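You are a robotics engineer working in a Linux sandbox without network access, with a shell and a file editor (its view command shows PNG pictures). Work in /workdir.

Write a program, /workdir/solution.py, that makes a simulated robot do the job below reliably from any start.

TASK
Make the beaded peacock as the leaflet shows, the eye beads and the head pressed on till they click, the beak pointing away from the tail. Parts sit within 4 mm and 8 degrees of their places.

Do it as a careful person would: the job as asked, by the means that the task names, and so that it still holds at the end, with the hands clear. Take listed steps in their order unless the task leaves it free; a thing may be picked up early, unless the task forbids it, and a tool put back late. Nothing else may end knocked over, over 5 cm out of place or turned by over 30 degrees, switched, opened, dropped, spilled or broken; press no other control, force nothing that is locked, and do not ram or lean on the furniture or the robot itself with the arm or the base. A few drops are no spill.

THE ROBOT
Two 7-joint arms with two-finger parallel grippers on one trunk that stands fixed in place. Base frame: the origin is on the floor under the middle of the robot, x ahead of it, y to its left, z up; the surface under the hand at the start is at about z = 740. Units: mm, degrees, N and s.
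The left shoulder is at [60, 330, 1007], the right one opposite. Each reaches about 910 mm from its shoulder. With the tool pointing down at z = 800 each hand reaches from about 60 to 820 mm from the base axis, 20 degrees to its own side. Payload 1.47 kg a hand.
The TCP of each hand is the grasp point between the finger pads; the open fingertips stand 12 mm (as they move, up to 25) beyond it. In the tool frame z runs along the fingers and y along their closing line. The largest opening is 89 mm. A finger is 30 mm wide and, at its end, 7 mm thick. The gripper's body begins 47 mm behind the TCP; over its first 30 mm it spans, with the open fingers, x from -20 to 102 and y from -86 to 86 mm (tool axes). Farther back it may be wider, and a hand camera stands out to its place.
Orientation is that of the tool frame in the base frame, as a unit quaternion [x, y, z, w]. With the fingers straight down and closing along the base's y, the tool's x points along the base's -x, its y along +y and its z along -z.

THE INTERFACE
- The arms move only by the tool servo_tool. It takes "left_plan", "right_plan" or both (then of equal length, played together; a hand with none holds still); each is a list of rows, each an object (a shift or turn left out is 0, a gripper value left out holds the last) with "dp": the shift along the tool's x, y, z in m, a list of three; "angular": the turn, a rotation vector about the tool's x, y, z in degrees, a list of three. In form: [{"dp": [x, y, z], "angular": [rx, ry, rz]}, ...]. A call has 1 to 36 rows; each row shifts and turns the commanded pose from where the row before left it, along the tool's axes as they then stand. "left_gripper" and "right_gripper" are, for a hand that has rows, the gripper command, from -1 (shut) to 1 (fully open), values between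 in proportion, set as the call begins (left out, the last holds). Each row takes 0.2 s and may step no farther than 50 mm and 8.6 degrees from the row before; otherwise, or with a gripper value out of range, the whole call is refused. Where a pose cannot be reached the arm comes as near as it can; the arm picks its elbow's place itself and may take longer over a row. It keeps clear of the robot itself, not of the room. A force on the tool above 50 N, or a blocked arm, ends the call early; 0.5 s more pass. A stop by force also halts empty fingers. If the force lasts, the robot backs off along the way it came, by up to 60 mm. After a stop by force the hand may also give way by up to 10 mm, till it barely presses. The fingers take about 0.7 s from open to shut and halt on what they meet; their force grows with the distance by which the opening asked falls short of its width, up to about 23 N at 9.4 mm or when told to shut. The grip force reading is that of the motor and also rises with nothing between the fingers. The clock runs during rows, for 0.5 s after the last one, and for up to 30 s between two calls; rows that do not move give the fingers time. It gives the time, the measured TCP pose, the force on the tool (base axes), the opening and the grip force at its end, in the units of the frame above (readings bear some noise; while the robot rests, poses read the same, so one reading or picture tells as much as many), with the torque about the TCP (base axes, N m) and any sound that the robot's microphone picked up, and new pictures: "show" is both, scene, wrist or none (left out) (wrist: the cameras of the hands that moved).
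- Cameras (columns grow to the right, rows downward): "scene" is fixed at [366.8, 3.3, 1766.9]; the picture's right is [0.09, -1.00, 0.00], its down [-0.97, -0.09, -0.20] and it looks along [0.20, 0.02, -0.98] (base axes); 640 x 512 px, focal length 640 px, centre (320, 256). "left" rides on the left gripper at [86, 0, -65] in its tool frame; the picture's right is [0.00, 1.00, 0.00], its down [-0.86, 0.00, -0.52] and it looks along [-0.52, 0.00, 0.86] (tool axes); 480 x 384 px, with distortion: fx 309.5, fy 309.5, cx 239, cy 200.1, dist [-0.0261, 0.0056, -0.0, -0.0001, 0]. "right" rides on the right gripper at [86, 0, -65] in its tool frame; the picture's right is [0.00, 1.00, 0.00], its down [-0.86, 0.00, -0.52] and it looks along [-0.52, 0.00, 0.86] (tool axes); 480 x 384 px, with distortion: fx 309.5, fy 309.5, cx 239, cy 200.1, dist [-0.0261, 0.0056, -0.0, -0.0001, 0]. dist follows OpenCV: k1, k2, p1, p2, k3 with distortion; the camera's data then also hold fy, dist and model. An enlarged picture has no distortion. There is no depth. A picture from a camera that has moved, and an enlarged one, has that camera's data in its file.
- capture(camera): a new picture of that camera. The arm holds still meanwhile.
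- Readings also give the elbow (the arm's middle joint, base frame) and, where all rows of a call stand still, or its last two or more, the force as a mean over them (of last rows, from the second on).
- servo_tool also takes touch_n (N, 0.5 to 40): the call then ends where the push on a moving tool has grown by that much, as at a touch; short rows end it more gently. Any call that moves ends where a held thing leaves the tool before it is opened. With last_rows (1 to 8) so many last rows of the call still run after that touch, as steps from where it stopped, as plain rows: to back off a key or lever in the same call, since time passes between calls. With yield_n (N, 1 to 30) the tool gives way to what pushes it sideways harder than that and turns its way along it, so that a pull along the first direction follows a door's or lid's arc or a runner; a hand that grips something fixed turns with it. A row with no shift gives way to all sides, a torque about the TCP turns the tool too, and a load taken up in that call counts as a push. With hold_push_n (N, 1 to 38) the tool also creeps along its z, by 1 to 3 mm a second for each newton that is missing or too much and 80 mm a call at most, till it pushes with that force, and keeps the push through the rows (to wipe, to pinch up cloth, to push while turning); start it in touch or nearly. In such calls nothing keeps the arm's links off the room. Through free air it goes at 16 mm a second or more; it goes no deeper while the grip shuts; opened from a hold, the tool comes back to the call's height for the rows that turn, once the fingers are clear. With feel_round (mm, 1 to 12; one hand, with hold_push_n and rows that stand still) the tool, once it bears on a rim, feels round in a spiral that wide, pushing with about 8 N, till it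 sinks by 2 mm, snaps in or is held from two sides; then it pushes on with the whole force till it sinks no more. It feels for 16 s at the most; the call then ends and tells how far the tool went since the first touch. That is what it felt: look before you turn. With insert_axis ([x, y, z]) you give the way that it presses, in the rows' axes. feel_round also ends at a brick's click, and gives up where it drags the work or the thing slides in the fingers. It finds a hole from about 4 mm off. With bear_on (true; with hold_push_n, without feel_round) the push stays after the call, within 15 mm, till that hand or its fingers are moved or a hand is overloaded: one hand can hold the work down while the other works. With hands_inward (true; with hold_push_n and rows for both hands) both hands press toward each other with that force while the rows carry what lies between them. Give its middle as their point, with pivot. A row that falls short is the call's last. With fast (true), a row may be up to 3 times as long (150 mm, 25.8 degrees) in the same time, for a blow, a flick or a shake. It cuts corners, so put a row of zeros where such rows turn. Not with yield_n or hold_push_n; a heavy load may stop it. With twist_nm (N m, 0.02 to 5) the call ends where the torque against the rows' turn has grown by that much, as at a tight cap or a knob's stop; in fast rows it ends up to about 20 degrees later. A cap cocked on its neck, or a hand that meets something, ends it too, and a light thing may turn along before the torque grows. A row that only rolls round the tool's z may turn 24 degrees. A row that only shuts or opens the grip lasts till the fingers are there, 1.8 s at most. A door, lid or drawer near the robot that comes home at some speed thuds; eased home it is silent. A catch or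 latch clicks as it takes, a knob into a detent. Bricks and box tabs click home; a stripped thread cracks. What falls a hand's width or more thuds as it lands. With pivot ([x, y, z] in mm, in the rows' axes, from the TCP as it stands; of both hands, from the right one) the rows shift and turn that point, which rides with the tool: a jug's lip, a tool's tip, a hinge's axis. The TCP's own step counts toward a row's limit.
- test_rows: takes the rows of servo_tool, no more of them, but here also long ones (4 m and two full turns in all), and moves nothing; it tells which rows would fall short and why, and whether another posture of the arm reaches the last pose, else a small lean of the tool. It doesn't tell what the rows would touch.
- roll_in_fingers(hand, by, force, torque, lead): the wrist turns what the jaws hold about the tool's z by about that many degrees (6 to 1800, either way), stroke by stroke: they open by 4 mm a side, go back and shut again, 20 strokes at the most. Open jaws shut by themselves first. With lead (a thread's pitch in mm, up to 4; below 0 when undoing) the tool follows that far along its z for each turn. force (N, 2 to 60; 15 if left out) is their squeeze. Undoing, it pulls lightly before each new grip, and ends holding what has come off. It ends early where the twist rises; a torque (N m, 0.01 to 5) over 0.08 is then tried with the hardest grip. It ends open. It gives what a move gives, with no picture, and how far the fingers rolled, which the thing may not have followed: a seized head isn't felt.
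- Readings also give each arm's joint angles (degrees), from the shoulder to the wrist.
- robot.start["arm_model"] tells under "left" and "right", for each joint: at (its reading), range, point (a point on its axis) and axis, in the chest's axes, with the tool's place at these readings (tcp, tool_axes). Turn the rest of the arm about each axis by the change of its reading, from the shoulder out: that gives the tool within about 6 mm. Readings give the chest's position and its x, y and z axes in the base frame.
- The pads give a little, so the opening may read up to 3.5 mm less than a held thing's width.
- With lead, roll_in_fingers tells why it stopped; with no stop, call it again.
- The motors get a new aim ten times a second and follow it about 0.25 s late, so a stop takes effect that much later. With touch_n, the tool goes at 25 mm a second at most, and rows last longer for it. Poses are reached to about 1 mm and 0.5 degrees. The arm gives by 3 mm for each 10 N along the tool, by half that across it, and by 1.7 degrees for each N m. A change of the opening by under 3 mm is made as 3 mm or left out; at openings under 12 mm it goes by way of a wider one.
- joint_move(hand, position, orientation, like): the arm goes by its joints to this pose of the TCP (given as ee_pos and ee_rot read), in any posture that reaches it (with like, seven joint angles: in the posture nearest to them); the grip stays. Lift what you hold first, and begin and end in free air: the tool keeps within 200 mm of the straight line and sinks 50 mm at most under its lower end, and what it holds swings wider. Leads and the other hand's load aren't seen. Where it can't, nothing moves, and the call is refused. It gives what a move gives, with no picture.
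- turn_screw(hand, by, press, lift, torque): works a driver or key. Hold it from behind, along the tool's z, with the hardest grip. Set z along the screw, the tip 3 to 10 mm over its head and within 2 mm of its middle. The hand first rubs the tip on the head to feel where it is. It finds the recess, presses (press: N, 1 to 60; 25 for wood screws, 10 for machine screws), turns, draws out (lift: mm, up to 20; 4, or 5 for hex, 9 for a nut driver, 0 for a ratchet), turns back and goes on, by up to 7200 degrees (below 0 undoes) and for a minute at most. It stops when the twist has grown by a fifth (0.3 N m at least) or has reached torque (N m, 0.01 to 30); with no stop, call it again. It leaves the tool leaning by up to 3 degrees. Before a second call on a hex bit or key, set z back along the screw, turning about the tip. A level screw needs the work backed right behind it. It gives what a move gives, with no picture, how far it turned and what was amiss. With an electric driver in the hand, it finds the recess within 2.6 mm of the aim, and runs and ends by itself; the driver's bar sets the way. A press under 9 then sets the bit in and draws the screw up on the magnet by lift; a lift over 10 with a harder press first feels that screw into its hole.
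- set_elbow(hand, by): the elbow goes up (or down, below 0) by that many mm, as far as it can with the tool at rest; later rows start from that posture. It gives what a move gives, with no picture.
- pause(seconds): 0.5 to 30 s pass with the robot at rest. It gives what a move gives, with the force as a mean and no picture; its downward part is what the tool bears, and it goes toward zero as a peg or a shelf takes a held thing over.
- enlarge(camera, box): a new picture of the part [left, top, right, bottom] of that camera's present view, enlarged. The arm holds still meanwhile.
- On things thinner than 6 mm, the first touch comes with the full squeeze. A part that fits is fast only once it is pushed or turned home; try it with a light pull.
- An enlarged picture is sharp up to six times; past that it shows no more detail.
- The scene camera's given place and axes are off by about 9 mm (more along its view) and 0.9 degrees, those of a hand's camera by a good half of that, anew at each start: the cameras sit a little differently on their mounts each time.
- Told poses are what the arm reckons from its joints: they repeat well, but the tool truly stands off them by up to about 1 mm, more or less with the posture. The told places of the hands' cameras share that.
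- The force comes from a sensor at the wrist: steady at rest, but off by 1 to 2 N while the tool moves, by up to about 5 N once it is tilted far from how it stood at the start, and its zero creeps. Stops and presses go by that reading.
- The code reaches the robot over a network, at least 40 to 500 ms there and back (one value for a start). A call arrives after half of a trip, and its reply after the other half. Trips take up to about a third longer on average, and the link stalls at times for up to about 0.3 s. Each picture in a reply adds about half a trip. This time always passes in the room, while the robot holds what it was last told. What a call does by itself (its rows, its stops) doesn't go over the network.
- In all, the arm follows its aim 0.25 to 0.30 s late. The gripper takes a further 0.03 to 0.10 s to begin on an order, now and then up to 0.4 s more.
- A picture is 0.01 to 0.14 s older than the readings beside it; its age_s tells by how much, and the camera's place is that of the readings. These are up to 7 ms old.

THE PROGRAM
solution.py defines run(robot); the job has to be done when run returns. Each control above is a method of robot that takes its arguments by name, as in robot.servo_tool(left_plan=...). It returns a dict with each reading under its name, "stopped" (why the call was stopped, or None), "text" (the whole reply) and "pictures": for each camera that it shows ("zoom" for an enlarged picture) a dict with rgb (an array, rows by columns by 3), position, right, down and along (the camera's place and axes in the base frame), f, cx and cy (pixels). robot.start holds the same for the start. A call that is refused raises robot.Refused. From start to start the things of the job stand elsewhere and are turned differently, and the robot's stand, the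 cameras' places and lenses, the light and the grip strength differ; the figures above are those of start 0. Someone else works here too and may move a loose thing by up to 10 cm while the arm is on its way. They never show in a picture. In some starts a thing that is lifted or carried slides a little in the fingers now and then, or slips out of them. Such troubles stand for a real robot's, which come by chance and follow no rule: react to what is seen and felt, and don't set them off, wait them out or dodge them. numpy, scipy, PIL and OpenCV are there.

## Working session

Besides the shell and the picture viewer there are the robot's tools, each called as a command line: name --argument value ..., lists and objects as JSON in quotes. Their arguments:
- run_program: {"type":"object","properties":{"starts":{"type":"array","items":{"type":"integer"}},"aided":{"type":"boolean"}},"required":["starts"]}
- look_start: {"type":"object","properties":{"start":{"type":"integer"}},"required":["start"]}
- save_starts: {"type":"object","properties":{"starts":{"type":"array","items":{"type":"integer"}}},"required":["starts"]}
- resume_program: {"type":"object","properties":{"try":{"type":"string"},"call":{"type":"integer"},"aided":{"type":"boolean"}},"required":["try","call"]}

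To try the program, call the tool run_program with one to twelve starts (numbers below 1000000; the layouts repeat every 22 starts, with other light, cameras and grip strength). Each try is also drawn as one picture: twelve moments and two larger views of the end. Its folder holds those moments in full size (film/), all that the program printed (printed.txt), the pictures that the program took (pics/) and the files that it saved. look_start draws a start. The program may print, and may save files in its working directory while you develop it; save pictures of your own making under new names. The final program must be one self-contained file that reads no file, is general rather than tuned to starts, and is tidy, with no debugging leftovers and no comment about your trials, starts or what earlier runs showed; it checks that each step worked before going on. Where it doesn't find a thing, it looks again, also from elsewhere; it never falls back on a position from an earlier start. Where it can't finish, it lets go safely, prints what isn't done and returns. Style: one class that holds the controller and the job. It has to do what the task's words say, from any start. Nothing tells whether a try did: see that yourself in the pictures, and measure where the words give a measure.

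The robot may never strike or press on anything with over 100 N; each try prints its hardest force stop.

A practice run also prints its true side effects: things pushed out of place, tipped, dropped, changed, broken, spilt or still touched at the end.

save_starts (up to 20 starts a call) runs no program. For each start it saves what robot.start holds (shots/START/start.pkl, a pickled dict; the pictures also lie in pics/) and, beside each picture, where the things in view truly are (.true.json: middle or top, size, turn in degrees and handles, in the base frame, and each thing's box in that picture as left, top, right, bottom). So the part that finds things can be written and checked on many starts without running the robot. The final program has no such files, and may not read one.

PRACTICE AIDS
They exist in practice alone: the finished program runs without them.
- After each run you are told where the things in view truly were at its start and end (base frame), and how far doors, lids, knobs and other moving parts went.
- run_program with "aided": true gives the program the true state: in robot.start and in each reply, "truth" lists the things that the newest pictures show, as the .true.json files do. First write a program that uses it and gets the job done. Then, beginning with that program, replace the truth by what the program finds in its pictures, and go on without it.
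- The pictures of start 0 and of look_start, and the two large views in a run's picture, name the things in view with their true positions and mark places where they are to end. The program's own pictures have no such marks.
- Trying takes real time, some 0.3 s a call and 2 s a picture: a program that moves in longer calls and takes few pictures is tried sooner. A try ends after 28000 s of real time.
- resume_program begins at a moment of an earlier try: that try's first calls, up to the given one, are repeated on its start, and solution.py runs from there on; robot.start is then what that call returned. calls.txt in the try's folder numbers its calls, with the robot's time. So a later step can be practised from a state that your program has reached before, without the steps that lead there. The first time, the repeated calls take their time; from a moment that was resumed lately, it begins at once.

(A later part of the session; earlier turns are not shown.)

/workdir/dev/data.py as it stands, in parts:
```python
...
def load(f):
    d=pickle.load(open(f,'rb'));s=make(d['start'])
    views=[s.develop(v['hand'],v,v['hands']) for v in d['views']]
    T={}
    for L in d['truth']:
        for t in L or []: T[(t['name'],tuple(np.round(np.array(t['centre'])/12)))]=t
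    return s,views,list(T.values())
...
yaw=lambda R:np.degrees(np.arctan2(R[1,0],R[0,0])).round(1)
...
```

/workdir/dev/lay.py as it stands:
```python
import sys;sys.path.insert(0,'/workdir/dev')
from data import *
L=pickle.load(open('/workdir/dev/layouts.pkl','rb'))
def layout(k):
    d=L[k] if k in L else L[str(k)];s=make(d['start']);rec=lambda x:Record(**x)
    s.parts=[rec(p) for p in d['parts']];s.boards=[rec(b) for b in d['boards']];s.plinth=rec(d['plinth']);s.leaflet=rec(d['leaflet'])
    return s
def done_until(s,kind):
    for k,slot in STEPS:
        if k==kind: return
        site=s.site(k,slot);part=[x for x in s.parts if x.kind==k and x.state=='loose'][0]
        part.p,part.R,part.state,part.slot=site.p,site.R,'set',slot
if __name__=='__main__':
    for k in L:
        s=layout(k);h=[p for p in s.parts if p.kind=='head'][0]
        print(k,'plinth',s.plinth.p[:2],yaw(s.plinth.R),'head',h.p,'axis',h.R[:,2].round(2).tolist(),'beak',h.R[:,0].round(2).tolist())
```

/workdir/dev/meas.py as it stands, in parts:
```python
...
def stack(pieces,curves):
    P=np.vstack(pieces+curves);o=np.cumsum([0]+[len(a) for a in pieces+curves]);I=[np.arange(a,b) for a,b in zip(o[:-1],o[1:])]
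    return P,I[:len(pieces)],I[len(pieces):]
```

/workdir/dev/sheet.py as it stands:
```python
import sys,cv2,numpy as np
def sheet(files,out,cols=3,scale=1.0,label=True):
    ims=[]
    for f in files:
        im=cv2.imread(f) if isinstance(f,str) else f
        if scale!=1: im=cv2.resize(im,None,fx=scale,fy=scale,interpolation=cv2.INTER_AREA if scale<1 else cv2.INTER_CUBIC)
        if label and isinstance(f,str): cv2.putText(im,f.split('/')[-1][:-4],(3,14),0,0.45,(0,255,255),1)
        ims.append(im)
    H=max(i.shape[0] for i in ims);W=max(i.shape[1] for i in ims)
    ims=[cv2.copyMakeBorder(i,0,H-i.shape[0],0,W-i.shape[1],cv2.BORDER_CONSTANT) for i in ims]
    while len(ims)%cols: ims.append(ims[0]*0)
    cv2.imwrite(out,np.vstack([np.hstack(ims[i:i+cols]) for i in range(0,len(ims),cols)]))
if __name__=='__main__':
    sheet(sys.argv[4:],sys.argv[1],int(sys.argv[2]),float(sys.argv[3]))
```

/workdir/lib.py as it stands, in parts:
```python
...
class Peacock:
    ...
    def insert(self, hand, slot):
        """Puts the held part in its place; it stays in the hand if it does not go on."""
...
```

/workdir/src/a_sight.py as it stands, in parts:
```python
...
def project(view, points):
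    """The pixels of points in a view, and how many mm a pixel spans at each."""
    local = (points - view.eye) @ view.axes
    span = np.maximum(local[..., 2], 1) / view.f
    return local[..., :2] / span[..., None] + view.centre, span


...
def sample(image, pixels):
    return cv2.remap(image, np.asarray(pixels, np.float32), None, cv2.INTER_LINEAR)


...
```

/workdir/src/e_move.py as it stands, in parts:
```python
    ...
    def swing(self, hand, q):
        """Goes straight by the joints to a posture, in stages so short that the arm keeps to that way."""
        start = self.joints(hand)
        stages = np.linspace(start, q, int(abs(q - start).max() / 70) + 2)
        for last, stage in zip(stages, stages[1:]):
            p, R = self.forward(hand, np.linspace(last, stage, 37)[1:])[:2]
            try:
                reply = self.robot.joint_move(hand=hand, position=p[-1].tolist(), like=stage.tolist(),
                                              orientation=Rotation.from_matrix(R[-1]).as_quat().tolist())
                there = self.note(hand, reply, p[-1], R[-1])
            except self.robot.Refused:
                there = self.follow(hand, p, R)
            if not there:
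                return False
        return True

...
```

```bash
cd /workdir && cat > /tmp/t.py <<'E'
import sys;sys.path.insert(0,'/workdir/dev')
from lay import *
import json
for k in L:
    s=layout(k)
    print(k,'leaf',s.leaflet.p[:2],yaw(s.leaflet.R),[ (b.p[:2],yaw(b.R)) for b in s.boards],'plinth',s.plinth.p[:2])
# rectified scene pictures with grid
ims=[]
for k in (7,8,10,17,18,9):
    c=json.load(open(f'shots/{k}/pics/000_scene.json'));im=cv2.imread(f'shots/{k}/pics/000_scene.png')
    v=Record(eye=np.array(c['position']),axes=np.c_[c['right'],c['down'],c['along']],f=c['f'],centre=np.array([c['cx'],c['cy']]))
    xs=np.arange(1300,100,-3.);ys=np.arange(900,-1000,-3.)
    P=np.stack(np.meshgrid(ys,xs),-1)[...,::-1];P=np.concatenate([P,np.full(P.shape[:2]+(1,),740.)],-1)
    o=sample(im,project(v,P)[0]).copy()
    for y in range(-900,900,100):
        u=int((900-y)/3);cv2.line(o,(u,0),(u,8),(0,0,255));cv2.putText(o,str(y//100),(u-8,20),0,.35,(0,0,255))
    for x in range(200,1300,100):
        u=int((1300-x)/3);cv2.line(o,(0,u),(8,u),(0,0,255));cv2.putText(o,str(x//100),(10,u+4),0,.35,(0,0,255))
    cv2.putText(o,str(k),(40,60),0,1,(0,255,255));ims.append(o)
cv2.imwrite('v/s.png',np.vstack([np.hstack(ims[:3]),np.hstack(ims[3:])]))
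E
python3 /tmp/t.py
```

```text
0 leaf [798. -24.] 0.0 [(array([629.8, 280.2]), np.float64(0.1)), (array([ 629.9, -209.9]), np.float64(0.2))] plinth [593.5 -12.2]
2 leaf [744.  32.] -2.0 [(array([579.5, 230.5]), np.float64(0.0)), (array([ 579.7, -260. ]), np.float64(0.1))] plinth [550.9 -45.7]
3 leaf [804.  96.] 4.0 [(array([630. , 280.3]), np.float64(-0.0)), (array([ 629.7, -209.7]), np.float64(-0.1))] plinth [603.8  23. ]
6 leaf [808. -34.] 4.0 [(array([630.2, 229.6]), np.float64(-0.1)), (array([ 630. , -260.3]), np.float64(-0.2))] plinth [629.2 -71.4]
7 leaf [768.  22.] 0.0 [(array([580., 281.]), np.float64(0.1)), (array([ 579.4, -209.8]), np.float64(-0.0))] plinth [610.6  -7.1]
8 leaf [858.   0.] 4.0 [(array([679.9, 229.7]), np.float64(-0.0)), (array([ 679.9, -260.2]), np.float64(0.1))] plinth [689.3   0.2]
11 leaf [756.  20.] -4.0 [(array([579.6, 280.6]), np.float64(0.0)), (array([ 579.5, -209.3]), np.float64(-0.0))] plinth [572.6  50.6]
13 leaf [770.  -8.] 4.0 [(array([580.1, 279.8]), np.float64(-0.1)), (array([ 580.7, -210.2]), np.float64(-0.0))] plinth [580.5  35. ]
16 leaf [810. -14.] 2.0 [(array([630.3, 180.1]), np.float64(-0.1)), (array([ 629.7, -310.5]), np.float64(-0.1))] plinth [ 581.6 -101.2]
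19 leaf [764. -34.] -2.0 [(array([580.1, 280.3]), np.float64(-0.1)), (array([ 579.9, -209.9]), np.float64(-0.0))] plinth [520.9  23.5]
20 leaf [830.  50.] -2.0 [(array([629.5, 280.6]), np.float64(0.1)), (array([ 629.8, -200.2]), np.float64(9.0))] plinth [610.   43.4]
21 leaf [846. 180.] -2.0 [(array([693.3, 387.3]), np.float64(-4.4)), (array([ 679.8, -110.4]), np.float64(-0.1))] plinth [636.6 140.7]
```

View /workdir/v/s.png

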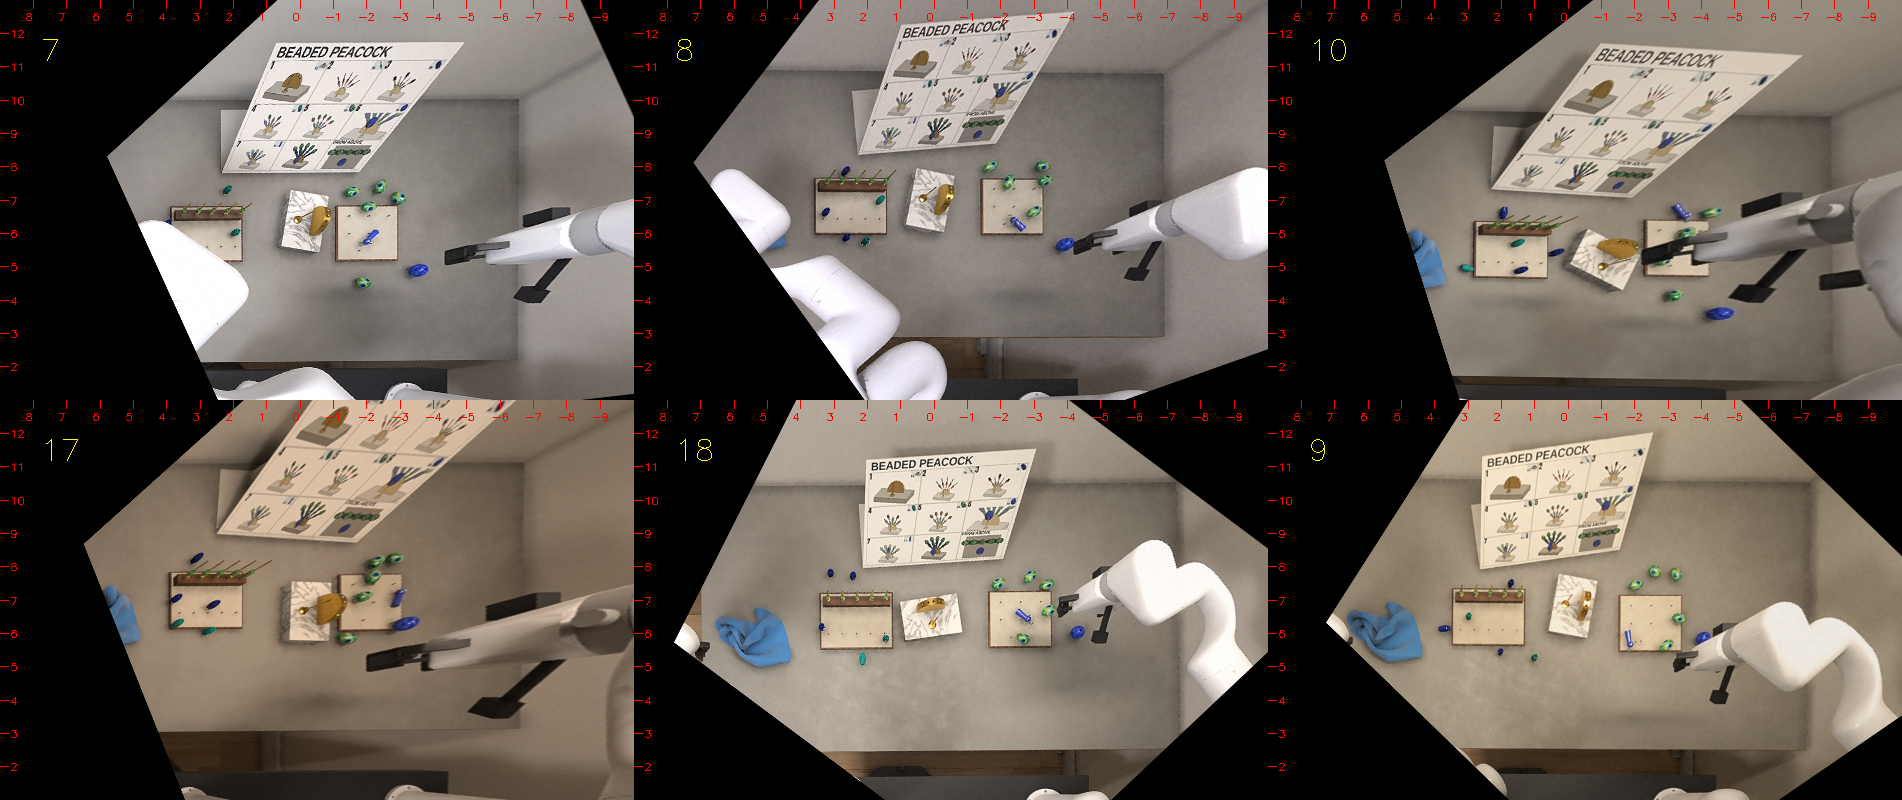

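```bash
cd /workdir && for k in 7 20; do echo "#### $k"; awk '/plan head/{f=1} f' runs/019_start$k/log.txt | grep -v -e ' survey$' | cut -c1-250; done
```

```text
#### 7
 584  1024 == no plan head None
 593  1052 check head moved [0.3, 0.1, -0.0] agree 0.81 of 162 o050
 597  1062 SETBACK head None the head had to be drawn into the open
 633  1134 surveyed ([610.6, -7.1, 740.7], 170.1, 'agree 0.90') missing [] [('head', 555, -217, 758)]
 633  1134 == plan head None right cost 9.0 [554.9, -217.0, 758.0] up 0.01 slant 75 h 0 w 16.6 gc 3.0 None cpu 2
 638  1146 check head moved [0.2, 0.0, 0.3] agree 0.57 of 167 o051
 642  1155 took opening 15.7 of 16.6 grip 24.3
 654  1177 sight grip [-0.1, 0.3, -1.2] [40.8, 0.8, 10.8] host [-0.1, -0.1, 0.2] plinth [-0.1, -0.1, 0.2] doubt 0.40 [([54, 62, 62, 65], [76, 101, 100, 100]), ([93, 67, 62, 63], [117, 85, 84, 84])] o052
 654  1177 SETBACK head None the head has shifted in the fingers
 654  1177 SETBACK head None the part cannot be placed in this grip
 654  1177 SETBACK head None the part cannot be placed in this grip
 662  1192 SETBACK head None the part was set down as it came
 699  1265 surveyed ([610.2, -7.3, 740.8], 170.0, 'agree 0.89') missing [] [('head', 426, -10, 749)]
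 699  1265 == plan head None left cost 9.9 [426.5, -10.1, 749.3] up 0.05 slant 90 h -8 w 17.1 gc 0.4 ('rest', [614.6, 16.4, 849.8], np.float64(45.0)) cpu 13
 706  1292 check head moved [1.1, -0.2, 0.9] agree 0.61 of 164 o053
 706  1292 SETBACK head None the head needs another grasp
 706  1292 == plan head None left cost 9.1 [427.6, -10.3, 750.2] up 0.03 slant 90 h -8 w 17.1 gc 0.4 ('rest', [614.6, 16.4, 849.8], np.float64(60.0)) cpu 13
 711  1312 check head moved [0.2, 0.1, 0.6] agree 0.61 of 163 o054
 715  1321 took opening 16.8 of 17.1 grip 24.1
 725  1341 sight grip [1.0, 0.3, 0.7] [31.9, -0.9, -1.1] host [0.2, 0.5, -0.1] plinth [0.2, 0.5, -0.1] doubt 0.48 [([100, 49], [128, 111]), ([66, 72], [75, 173])] o055
 725  1341 SETBACK head None the head has shifted in the fingers
 725  1341 SETBACK head None the part cannot be placed in this grip
 725  1341 SETBACK head None the part cannot be placed in this grip
 733  1357 SETBACK head None the part was set down as it came
 770  1431 surveyed ([610.5, -7.3, 740.7], 170.1, 'agree 0.89') missing [] [('head', 378, 4, 749)]
 770  1431 == plan head None left cost 9.0 [378.0, 4.1, 748.8] up 0.02 slant 90 h -8 w 17.1 gc 0.4 ('rest', [614.8, 16.4, 849.7], np.float64(45.0)) cpu 15
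 777  1460 check head moved [1.3, 0.1, 0.7] agree 0.86 of 163 o056
 781  1469 took opening 16.3 of 17.1 grip 24.0
 793  1492 sight grip [0.2, 0.5, 0.3] [1.8, -0.3, -0.4] host [-0.2, 0.1, -0.2] plinth [-0.2, 0.1, -0.2] doubt 0.47 [([86, 76, 73], [132, 108, 106]), ([59, 126, 129], [74, 157, 155])] o057
 840  1548 push False opening 16.3
 840  1548     [-0.0 0.1 9.3] F[-0.0 0.1 -0.2] | [0.6 -0.8 4.8] F[0.3 -0.3 0.1] | [0.5 -0.7 4.8] F[2.4 -1.7 2.1] | [0.6 -0.6 3.1] F[1.6 -0.5 3.1] | [0.9 -0.8 2.1] F[1.7 -0.2 4.0] | [0.9 -0.8 2.2] F[0.2 -0.3 1.3] | [1.0 -0.6 5.5] F[-0.1 -0.1 -0.4] | [
 841  1550 SETBACK head None the head did not go on
 848  1560 sight grip [0.1, 0.0, 0.2] [-1.6, 0.2, 0.2] host [-0.1, 0.2, -0.1] plinth [-0.1, 0.2, -0.1] doubt 0.47 [([97, 72], [129, 109]), ([69, 129], [74, 157])] o058
 875  1593 push True opening 16.3
 875  1593     [0.1 -0.0 9.5] F[-0.3 -0.1 -0.4] | [0.3 -0.3 2.7] F[0.0 -0.1 1.7] | [0.3 -0.3 2.3] F[0.9 0.1 3.7] | [0.4 -0.2 2.0] F[0.3 -1.4 4.7] | [0.5 -0.1 2.5] F[-1.1 -2.1 1.8] | [0.7 0.4 5.0] F[-0.3 -0.4 -0.5] | [-2.1 -1.8 10.4] F[-0.2 -0.1 -0.7]
 878  1597 check head moved [0.5, 1.1, 0.6] agree 0.67 of 163 o059
 878  1597 == plan head None left cost 1.4 [615.2, 18.6, 848.7] up 1.00 slant 30 h 0 w 18.5 gc 0.0 None cpu 1
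 886  1615 check head moved [-1.1, -1.6, -0.0] agree 0.70 of 122 o060
 890  1624 took opening 17.9 of 18.5 grip 23.8
 901  1642 sight grip [-0.0, 0.5, -0.5] [0.2, 0.2, 0.7] host [0.2, -0.2, 0.0] plinth [0.2, -0.2, 0.0] doubt 0.48 [([48, 6, 4, 36], [105, 22, 20, 66]), ([129, 133, 130, 71], [167, 153, 150, 90])] o061
 912  1655 HEARD snap
 913  1658 push True opening 17.6
 913  1658     [-1.0 -0.7 15.9] F[0.1 -0.1 0.1] | [-0.7 -0.5 9.5] F[0.4 0.6 1.0] | [-0.8 -0.2 6.8] F[-0.3 -0.6 -2.0] | [-0.7 -0.4 5.7] F[0.1 0.1 -0.8] | [-0.7 -0.4 5.7] F[0.5 0.9 1.5] | [-0.7 -0.4 5.5] F[0.4 2.1 5.3] | [-0.7 -0.4 4.8] F[0.8 2.5 6.4] 
 917  1661 confirm [-0.2, 0.0, 0.3] tilt 0.6 roll 0 [55, 83] [111, 111] o062
 922  1671 end cpu 200 MB 1314 []
#### 20
 700  1100 == no plan head None
 708  1127 check head moved [0.3, -0.0, -0.2] agree 0.84 of 158 o055
 712  1138 SETBACK head None the head had to be drawn into the open
 748  1205 surveyed ([609.8, 43.2, 740.5], 55.4, 'agree 0.86') missing [] [('head', 748, -215, 749)]
 748  1205 == no plan head None
 751  1224 check head moved [0.0, 0.0, -0.1] agree 0.25 of 169 o056
 751  1224 SETBACK head None the head is no longer there
 787  1287 surveyed ([609.6, 43.2, 740.4], 55.4, 'agree 0.84') missing [] [('head', 748, -218, 749)]
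 787  1287 == plan head None right cost 8.0 [747.6, -218.3, 749.1] up 0.05 slant 90 h -8 w 17.1 gc 2.5 None cpu 2
 792  1298 check head moved [-0.9, 0.3, 0.6] agree 0.44 of 159 o057
 796  1306 took opening 16.8 of 17.1 grip 28.0
 809  1326 sight grip [1.0, -1.0, 0.8] [-8.9, -3.9, -6.7] host [0.2, -0.7, -0.1] plinth [0.2, -0.7, -0.1] doubt 0.55 [([37, 45, 44, 44], [127, 111, 123, 123]), ([50, 98, 122, 133], [71, 132, 153, 150])] o058
 809  1326 SETBACK head None the head has shifted in the fingers
 809  1326 SETBACK head None the part cannot be placed in this grip
 809  1326 SETBACK head None the part cannot be placed in this grip
 821  1350 SETBACK head None the part was set down as it came
 859  1418 surveyed ([609.6, 43.2, 740.3], 55.4, 'agree 0.85') missing [] [('head', 425, 22, 765)]
 859  1418 == plan head None left cost 2.3 [424.9, 22.0, 765.0] up 1.00 slant 0 h 0 w 18.5 gc 0.2 None cpu 1
 866  1433 check head moved [1.2, 0.6, 0.6] agree 0.84 of 138 o059
 870  1441 took opening 17.3 of 18.5 grip 27.8
 881  1463 sight grip [-0.4, 0.4, -0.0] [0.0, -0.0, 0.4] host [0.1, -0.2, 0.0] plinth [0.1, -0.2, 0.0] doubt 0.38 [([61, 55], [93, 79]), ([217, 67], [246, 91])] o060
 896  1478 HEARD snap
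 898  1481 push True opening 17.3
 898  1481     [0.1 -0.9 15.3] F[0.1 0.2 0.2] | [0.8 -0.4 10.3] F[0.2 0.0 0.8] | [0.6 -0.5 7.2] F[1.4 0.1 -2.0] | [1.5 -0.2 6.4] F[1.7 0.1 -1.0] | [1.2 -0.3 6.4] F[2.0 -0.1 1.4] | [0.9 -0.4 5.4] F[1.3 -0.2 -0.2] | [0.9 -0.4 5.8] F[-0.6 -0.2 2.2] | [0
 902  1484 confirm [-0.1, -0.3, 0.5] tilt 0.2 roll 1 [86, 54] [140, 106] o061
 908  1497 end cpu 201 MB 1337 []
```

```bash
cd /workdir && d=runs/019_start7; e=runs/019_start20; python3 dev/sheet.py v/s.png 4 1 $d/o050* $d/o051* $d/o053* $d/o054* $d/o056* $e/o055* $e/o056* $e/o057*
```

```text
(no output)
```

View /workdir/v/s.png

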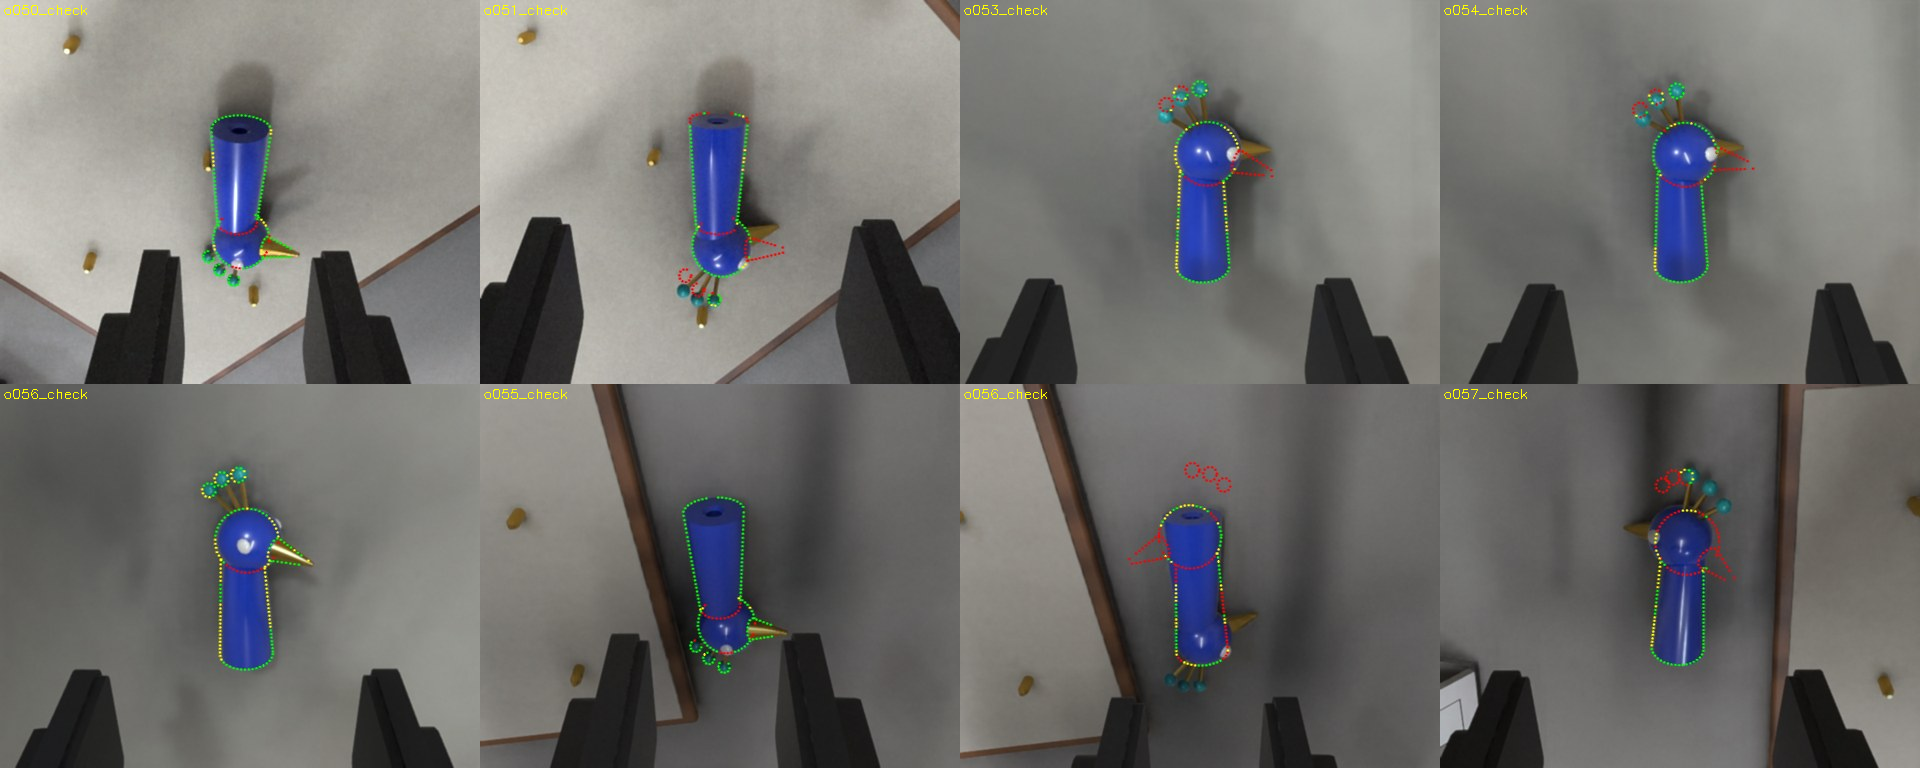

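```bash
cd /workdir && grep -B2 -A2 'no longer there' runs/019_start3/log.txt runs/019_start7/log.txt | cut -d- -f3- | cut -c1-200 | grep -v ' survey$'; echo; grep -h 'check' runs/019_start*/log.txt runs/018_start*/log.txt | awk '{k=$4; a=$(NF-3); s[k]=s[k]" "a} END{for(k in s) print k, s[k]}' | cut -c1-420; echo; sed -n '/ 4[3-9][0-9] /p' runs/019_start20/log.txt | cut -c1-420 | head -24
```

```text
runs/019_start3/log.txt:  69   110 SETBACK quill 4 the quill is no longer there

21.3, 'agree 0.90') missing [] [('body', 536, -355, 761), ('eye', 731, -187, 754), ('eye', 619, -163, 763), ('eye', 549, -184, 763), ('eye', 651, -260, 763), ('eye', 490, -216, 754), ('quill', 682, 19


0.0, -1.0, 0.1] agree 0.20 of 55 o011
runs/019_start3/log.txt: 153   248 SETBACK quill 3 the quill is no longer there

21.3, 'agree 0.89') missing [] [('body', 536, -355, 761), ('eye', 732, -187, 753), ('eye', 619, -163, 763), ('eye', 651, -260, 763), ('eye', 549, -184, 762), ('eye', 490, -216, 753), ('quill', 680, 23



runs/019_start7/log.txt: 230   414 SETBACK navy 4 the navy is no longer there

7.1, 740.7], 170.1, 'agree 0.92') missing [] [('body', 462, -352, 761), ('eye', 719, -244, 754), ('eye', 703, -161, 753), ('eye', 429, -190, 753), ('eye', 684, -298, 753), ('eye', 653, -202, 763), ('n

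body  0.91 0.78 0.95 0.92 0.94 0.91 0.97 0.99 1.00 0.94
navy  0.89 0.91 0.89 0.92 0.88 0.86 0.84 0.77 0.72 0.92 0.72 0.80 0.81 0.49 0.79 0.82 0.00 0.89 0.99 0.70 0.78 0.80 0.82 0.86 0.89 0.93 0.89
head  0.89 0.86 0.87 0.87 0.04 0.84 0.25 0.44 0.84 0.70 0.85 0.86 0.85 0.86 0.52 0.59 0.85 0.84 0.81 0.57 0.61 0.61 0.86 0.67 0.70 0.89 0.85
quill  0.53 0.77 0.68 0.52 0.61 0.76 0.57 0.51 0.58 0.53 0.74 0.60 0.72 0.56 0.52 0.68 0.56 0.56 0.79 0.66 0.68 0.84 0.35 0.48 0.76 0.20 0.46 0.58 0.58 0.77 0.64 0.72 0.72 0.61 0.62 0.59 0.52 0.70 0.68 0.76 0.62 0.66 0.66
eye  0.84 0.93 0.87 0.87 0.80 0.85 0.84 0.92 0.81 0.86 0.76 0.96 0.66 0.78 0.82 0.71 0.74 0.74 0.85 0.87 0.88 0.82 0.77 0.72 0.84 0.87 0.83 0.95 0.80 0.82 0.70 0.87 0.87 0.84 0.88 0.84 0.90 0.88 0.85 0.68 0.57 0.80 0.82 0.83 0.86 0.94 0.85 0.81 0.90 0.82 0.88 0.74 0.77 0.65 0.79
teal  0.93 0.93 0.96 0.92 0.91 0.88 0.91 0.88 0.61 0.73 0.94 0.92 0.77 0.76 0.74 0.84

 257   435 push True opening 18.4
 257   435     [0.8 0.1 53.7] F[0.3 -0.3 0.0] | [0.5 -0.5 0.2] F[0.3 0.2 0.2]
 261   438 confirm [0.7, 0.1, -0.4] tilt 0.4  [45, 68] [64, 74] o021
 261   438 == plan navy 2 left cost 1.5 [634.6, 320.3, 766.3] up 1.00 slant 0 h 0 w 18.5 gc 0.2 None cpu 2
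 265   447 check navy moved [-1.0, -0.5, 0.7] agree 0.72 of 75 o022
 269   455 took opening 18.4 of 18.5 grip 27.8
 279   469 sight grip [-2.7, 0.0, 0.8] [0.6, 0.2, 0.0] host [0.7, -0.1, -0.8] plinth [-0.3, 0.2, -0.2] doubt 0.59 [([29, 38, 38, 27], [56, 50, 50, 51]), ([51, 51, 49, 48], [92, 99, 99, 102]), ([187, 249, 246, 200], [267, 301, 302, 280])] o023
 282   475 push True opening 18.4
 282   475     [-0.1 -0.1 52.0] F[-0.3 0.1 -0.0] | [0.5 -0.1 0.2] F[-0.4 0.2 0.9]
 286   478 confirm [0.4, 0.8, -0.5] tilt 0.7  [55, 64] [73, 74] o024
 286   478 == plan teal 1 left cost 1.7 [531.7, 284.0, 757.4] up 1.00 slant 15 h 0 w 18.5 gc 0.4 None cpu 1
 293   491 check teal moved [-0.5, -0.3, 0.1] agree 0.91 of 69 o025
 297   499 took opening 18.9 of 18.5 grip 27.4
 433   703 took opening 26.4 of 27.2 grip 27.9
 443   717 sight grip [0.3, 0.1, 1.5] [-0.1, 0.4, 1.2] host [0.4, -1.8, -0.3] plinth [-0.2, -1.0, 0.4] doubt 0.83 [([45, 33, 34, 36], [60, 53, 53, 53]), ([38, 67, 66, 70], [47, 116, 116, 116]), ([9, 194, 203, 207], [12, 269, 270, 272])] o036
 461   736 push False opening 26.4
 461   736     [0.1 -0.2 17.4] F[0.1 -0.1 0.1] | [-0.7 -0.2 1.7] F[-0.2 0.1 2.8] | [-0.7 -0.6 1.6] F[-0.1 0.2 4.5] | [-1.2 -0.6 1.4] F[-0.3 0.3 5.9] | [-1.5 -1.2 1.4] F[-0.2 0.4 7.4] | [-1.4 -1.6 -0.1] F[-0.2 0.4 8.4] | [-1.9 -2.5 -0.7] F[0.1 -0.2 10.3] | [-1.7 -3.4 -0.8] F[-0.2 0.7 12.6] | [-1.9 -4.1 -0.9] F[0.0 0.6 14.4] | [-2.4 -4.7 -1.2] F[0.0 -0.0 16.7] | [-2.8 -5.5 -1.6] F[-0.8 0.1 18.7] | [-2.8 -5.6 -2.4] F[-0
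 462   737 SETBACK eye 4 the eye did not go on
 474   752 sight grip [7.6, 0.4, -1.0] [0.1, -5.1, -0.1] host [-0.7, 0.0, 0.3] plinth [-0.5, -0.3, 0.2] doubt 0.64 [([53, 30, 35, 31], [63, 58, 59, 59]), ([44, 55, 53, 57], [53, 89, 88, 88]), ([9, 222, 224, 224], [13, 320, 320, 320])] o037
 474   752 SETBACK eye 4 the eye has shifted in the fingers
 486   771 sight grip [-0.2, 0.3, 0.8] [-0.8, 1.6, 2.1] host [-0.5, 0.0, -0.1] plinth [-0.5, -0.1, -0.1] doubt 0.65 [([46, 44, 53, 40], [63, 59, 59, 57]), ([38, 93, 96, 31], [50, 127, 128, 70]), ([11, 73, 75, 189], [15, 94, 93, 244])] o038
 494   779 HEARD snap
 496   781 push True opening 26.4
 496   781     [0.6 0.0 17.6] F[0.2 0.2 0.0] | [0.0 -0.6 1.9] F[0.1 0.5 3.3] | [-0.1 -0.7 1.4] F[-0.1 0.4 5.5] | [-0.9 -1.4 1.5] F[-0.3 0.7 7.2] | [-0.7 -2.0 1.4] F[-0.3 0.5 9.7] | [-0.9 -2.1 1.1] F[-0.4 0.7 12.4] | [-0.9 -2.1 0.0] F[-0.3 0.9 14.3]* | [-0.3 -1.1 0.3] F[-0.1 0.1 5.8] | [-0.3 0.8 0.6] F[-0.0 0.2 1.6]
```

```bash
cd /workdir && grep -h 'TRAVEL F' runs/019_start{11,13,20,7}/log.txt | cut -c1-215; grep 'TRAVEL F' runs/019_start21/log.txt | grep -v blocked | cut -c1-215
```

```text
 463   717 TRAVEL FAILED left [525.6, -45.4, 1113.3] at [490.9, -91.2, 1088.5] q [2.3, 38.3, 79.3, 77.0, -61.4, 94.2, -14.3] want [50.7, 13.6, -2.6, 82.9, -27.1, 73.2, 51.5] None
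 463   717 TRAVEL FAILED left [666.3, 152.2, 1031.1] at [490.9, -91.2, 1088.5] q [2.3, 38.3, 79.3, 77.0, -61.4, 94.2, -14.3] want [-5.7, 37.5, 7.2, 66.8, 46.9, 89.2, -22.3] None
 463   717 TRAVEL FAILED left [687.9, 169.2, 988.4] at [490.9, -91.2, 1088.5] q [2.3, 38.3, 79.3, 77.0, -61.4, 94.2, -14.3] want [-8.9, 54.8, 9.7, 48.4, 48.6, 99.0, -6.0] None
  63   129 TRAVEL FAILED right [627.7, -42.1, 1003.3] at [357.2, 118.3, 903.1] q [89.0, 36.6, -7.5, 103.9, -70.3, 89.4, 125.8] want [19.2, 34.7, 1.9, 64.5, 17.0, 82.1, 28.5] None
  63   129 TRAVEL FAILED right [521.1, -169.9, 910.5] at [357.2, 118.3, 903.1] q [89.0, 36.6, -7.5, 103.9, -70.3, 89.4, 125.8] want [-4.7, 17.5, 2.2, 115.6, 54.9, 75.5, 111.9] None
  63   129 TRAVEL FAILED right [474.5, -166.9, 895.8] at [357.2, 118.3, 903.1] q [89.0, 36.6, -7.5, 103.9, -70.3, 89.4, 125.8] want [-7.8, 10.7, 2.1, 133.8, 71.4, 73.1, 124.6] None
  63   129 TRAVEL FAILED right [465.5, -174.5, 865.2] at [357.2, 118.3, 903.1] q [89.0, 36.6, -7.5, 103.9, -70.3, 89.4, 125.8] want [-17.3, 24.8, 4.6, 135.2, 81.7, 86.1, 146.3] None
  63   129 TRAVEL FAILED right [630.7, -108.8, 961.2] at [357.2, 118.3, 903.1] q [89.0, 36.6, -7.5, 103.9, -70.3, 89.4, 125.8] want [-4.2, 41.3, 9.0, 74.4, 50.4, 88.9, -82.4] None
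  63   129 TRAVEL FAILED right [602.2, -128.6, 956.0] at [357.2, 118.3, 903.1] q [89.0, 36.6, -7.5, 103.9, -70.3, 89.4, 125.8] want [-6.9, 31.0, 7.7, 93.3, 58.3, 82.7, -98.5] None
 187   348 TRAVEL FAILED right [376.2, 95.5, 922.2] at [633.8, -93.5, 965.2] q [-4.1, 36.7, 9.3, 83.5, 57.8, 81.5, -93.0] want [75.0, 19.2, -2.8, 110.4, -55.2, 70.8, -110.8] None
 464   848 TRAVEL FAILED right [694.3, -228.5, 820.9] at [592.6, 96.1, 953.4] q [43.8, 21.5, -5.6, 112.0, -2.6, 3.6, -1.0] want [7.4, 39.6, -1.2, 86.4, 12.8, 50.8, 95.0] None
 146   255 TRAVEL FAILED right [606.1, -81.9, 864.9] at [475.8, 162.5, 872.3] q [79.4, 59.3, -13.0, 69.9, -64.3, 88.1, 103.5] want [-4.3, 47.5, 8.3, 88.0, 66.7, 84.0, 150.7] None
 146   255 TRAVEL FAILED right [596.3, -105.6, 963.1] at [475.8, 162.5, 872.3] q [79.4, 59.3, -13.0, 69.9, -64.3, 88.1, 103.5] want [3.9, 29.0, 2.3, 87.4, 45.6, 81.6, 148.9] None
 146   255 TRAVEL FAILED right [633.1, -126.6, 926.8] at [475.8, 162.5, 872.3] q [79.4, 59.3, -13.0, 69.9, -64.3, 88.1, 103.5] want [-0.6, 44.1, 4.4, 70.4, 44.2, 89.9, 115.7] None
 203   354 TRAVEL FAILED right [424.6, 91.5, 905.3] at [430.0, -419.9, 1030.5] q [-13.9, -38.7, -2.7, 149.5, 8.1, 43.9, -21.3] want [81.0, 39.8, -8.8, 96.4, -66.3, 89.4, 68.5] None
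 247   420 TRAVEL FAILED right [532.6, 96.2, 981.1] at [532.6, 99.2, 980.1] q [41.2, 12.0, 0.7, 116.0, -26.2, 15.2, -79.5] want [42.6, 11.5, -0.9, 116.6, -24.7, 14.8, -81.0] None
 522   827 TRAVEL FAILED left [417.0, -21.6, 917.8] at [596.4, 63.3, 1102.7] q [23.1, 17.2, 0.4, 75.8, 8.0, 77.6, 27.7] want [75.3, 17.9, -3.3, 134.6, -97.0, 81.0, 101.6] None
 150   272 TRAVEL FAILED right [506.4, 92.3, 893.3] at [430.3, -420.1, 1030.2] q [-12.9, -38.5, -3.6, 149.4, 7.1, 43.8, -20.2] want [70.7, 55.4, -11.0, 66.3, -52.5, 94.0, 72.9] None
 568   916 TRAVEL FAILED right [650.4, -264.8, 822.9] at [617.4, 114.8, 908.9] q [-24.8, 102.7, 82.8, 110.9, -18.2, -26.0, -84.1] want [-3.3, 50.9, 2.3, 65.9, 19.2, 84.6, 41.2] None
```

```bash
cd /workdir && grep -A1 'push False opening 26.4' runs/019_start20/log.txt | cut -c1-1200; grep 'plan eye 4' runs/019_start20/log.txt; d=runs/019_start20; python3 dev/sheet.py v/s.png 1 1 $d/o036* $d/o037* ; python3 dev/sheet.py v/s2.png 3 1 runs/019_start3/o011* runs/019_start3/o004*
```

```text
 461   736 push False opening 26.4
 461   736     [0.1 -0.2 17.4] F[0.1 -0.1 0.1] | [-0.7 -0.2 1.7] F[-0.2 0.1 2.8] | [-0.7 -0.6 1.6] F[-0.1 0.2 4.5] | [-1.2 -0.6 1.4] F[-0.3 0.3 5.9] | [-1.5 -1.2 1.4] F[-0.2 0.4 7.4] | [-1.4 -1.6 -0.1] F[-0.2 0.4 8.4] | [-1.9 -2.5 -0.7] F[0.1 -0.2 10.3] | [-1.7 -3.4 -0.8] F[-0.2 0.7 12.6] | [-1.9 -4.1 -0.9] F[0.0 0.6 14.4] | [-2.4 -4.7 -1.2] F[0.0 -0.0 16.7] | [-2.8 -5.5 -1.6] F[-0.8 0.1 18.7] | [-2.8 -5.6 -2.4] F[-0.1 -0.1 20.5] | [-2.4 -4.7 -8.1] F[0.1 0.1 17.2] | [-2.0 -2.0 -7.8] F[-0.1 -0.3 8.7] | [-1.1 -1.0 -7.2] F[-0.1 -0.4 4.6] | [-1.1 -0.3 -7.3] F[-0.2 0.1 3.0] | [-1.2 -0.1 -7.3] F[-0.2 0.1 1.8]
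 422   683 == plan eye 4 right cost 2.1 [599.8, -201.7, 762.7] up -0.09 slant 90 h -3 w 27.2 gc 0.4 None cpu 2
```

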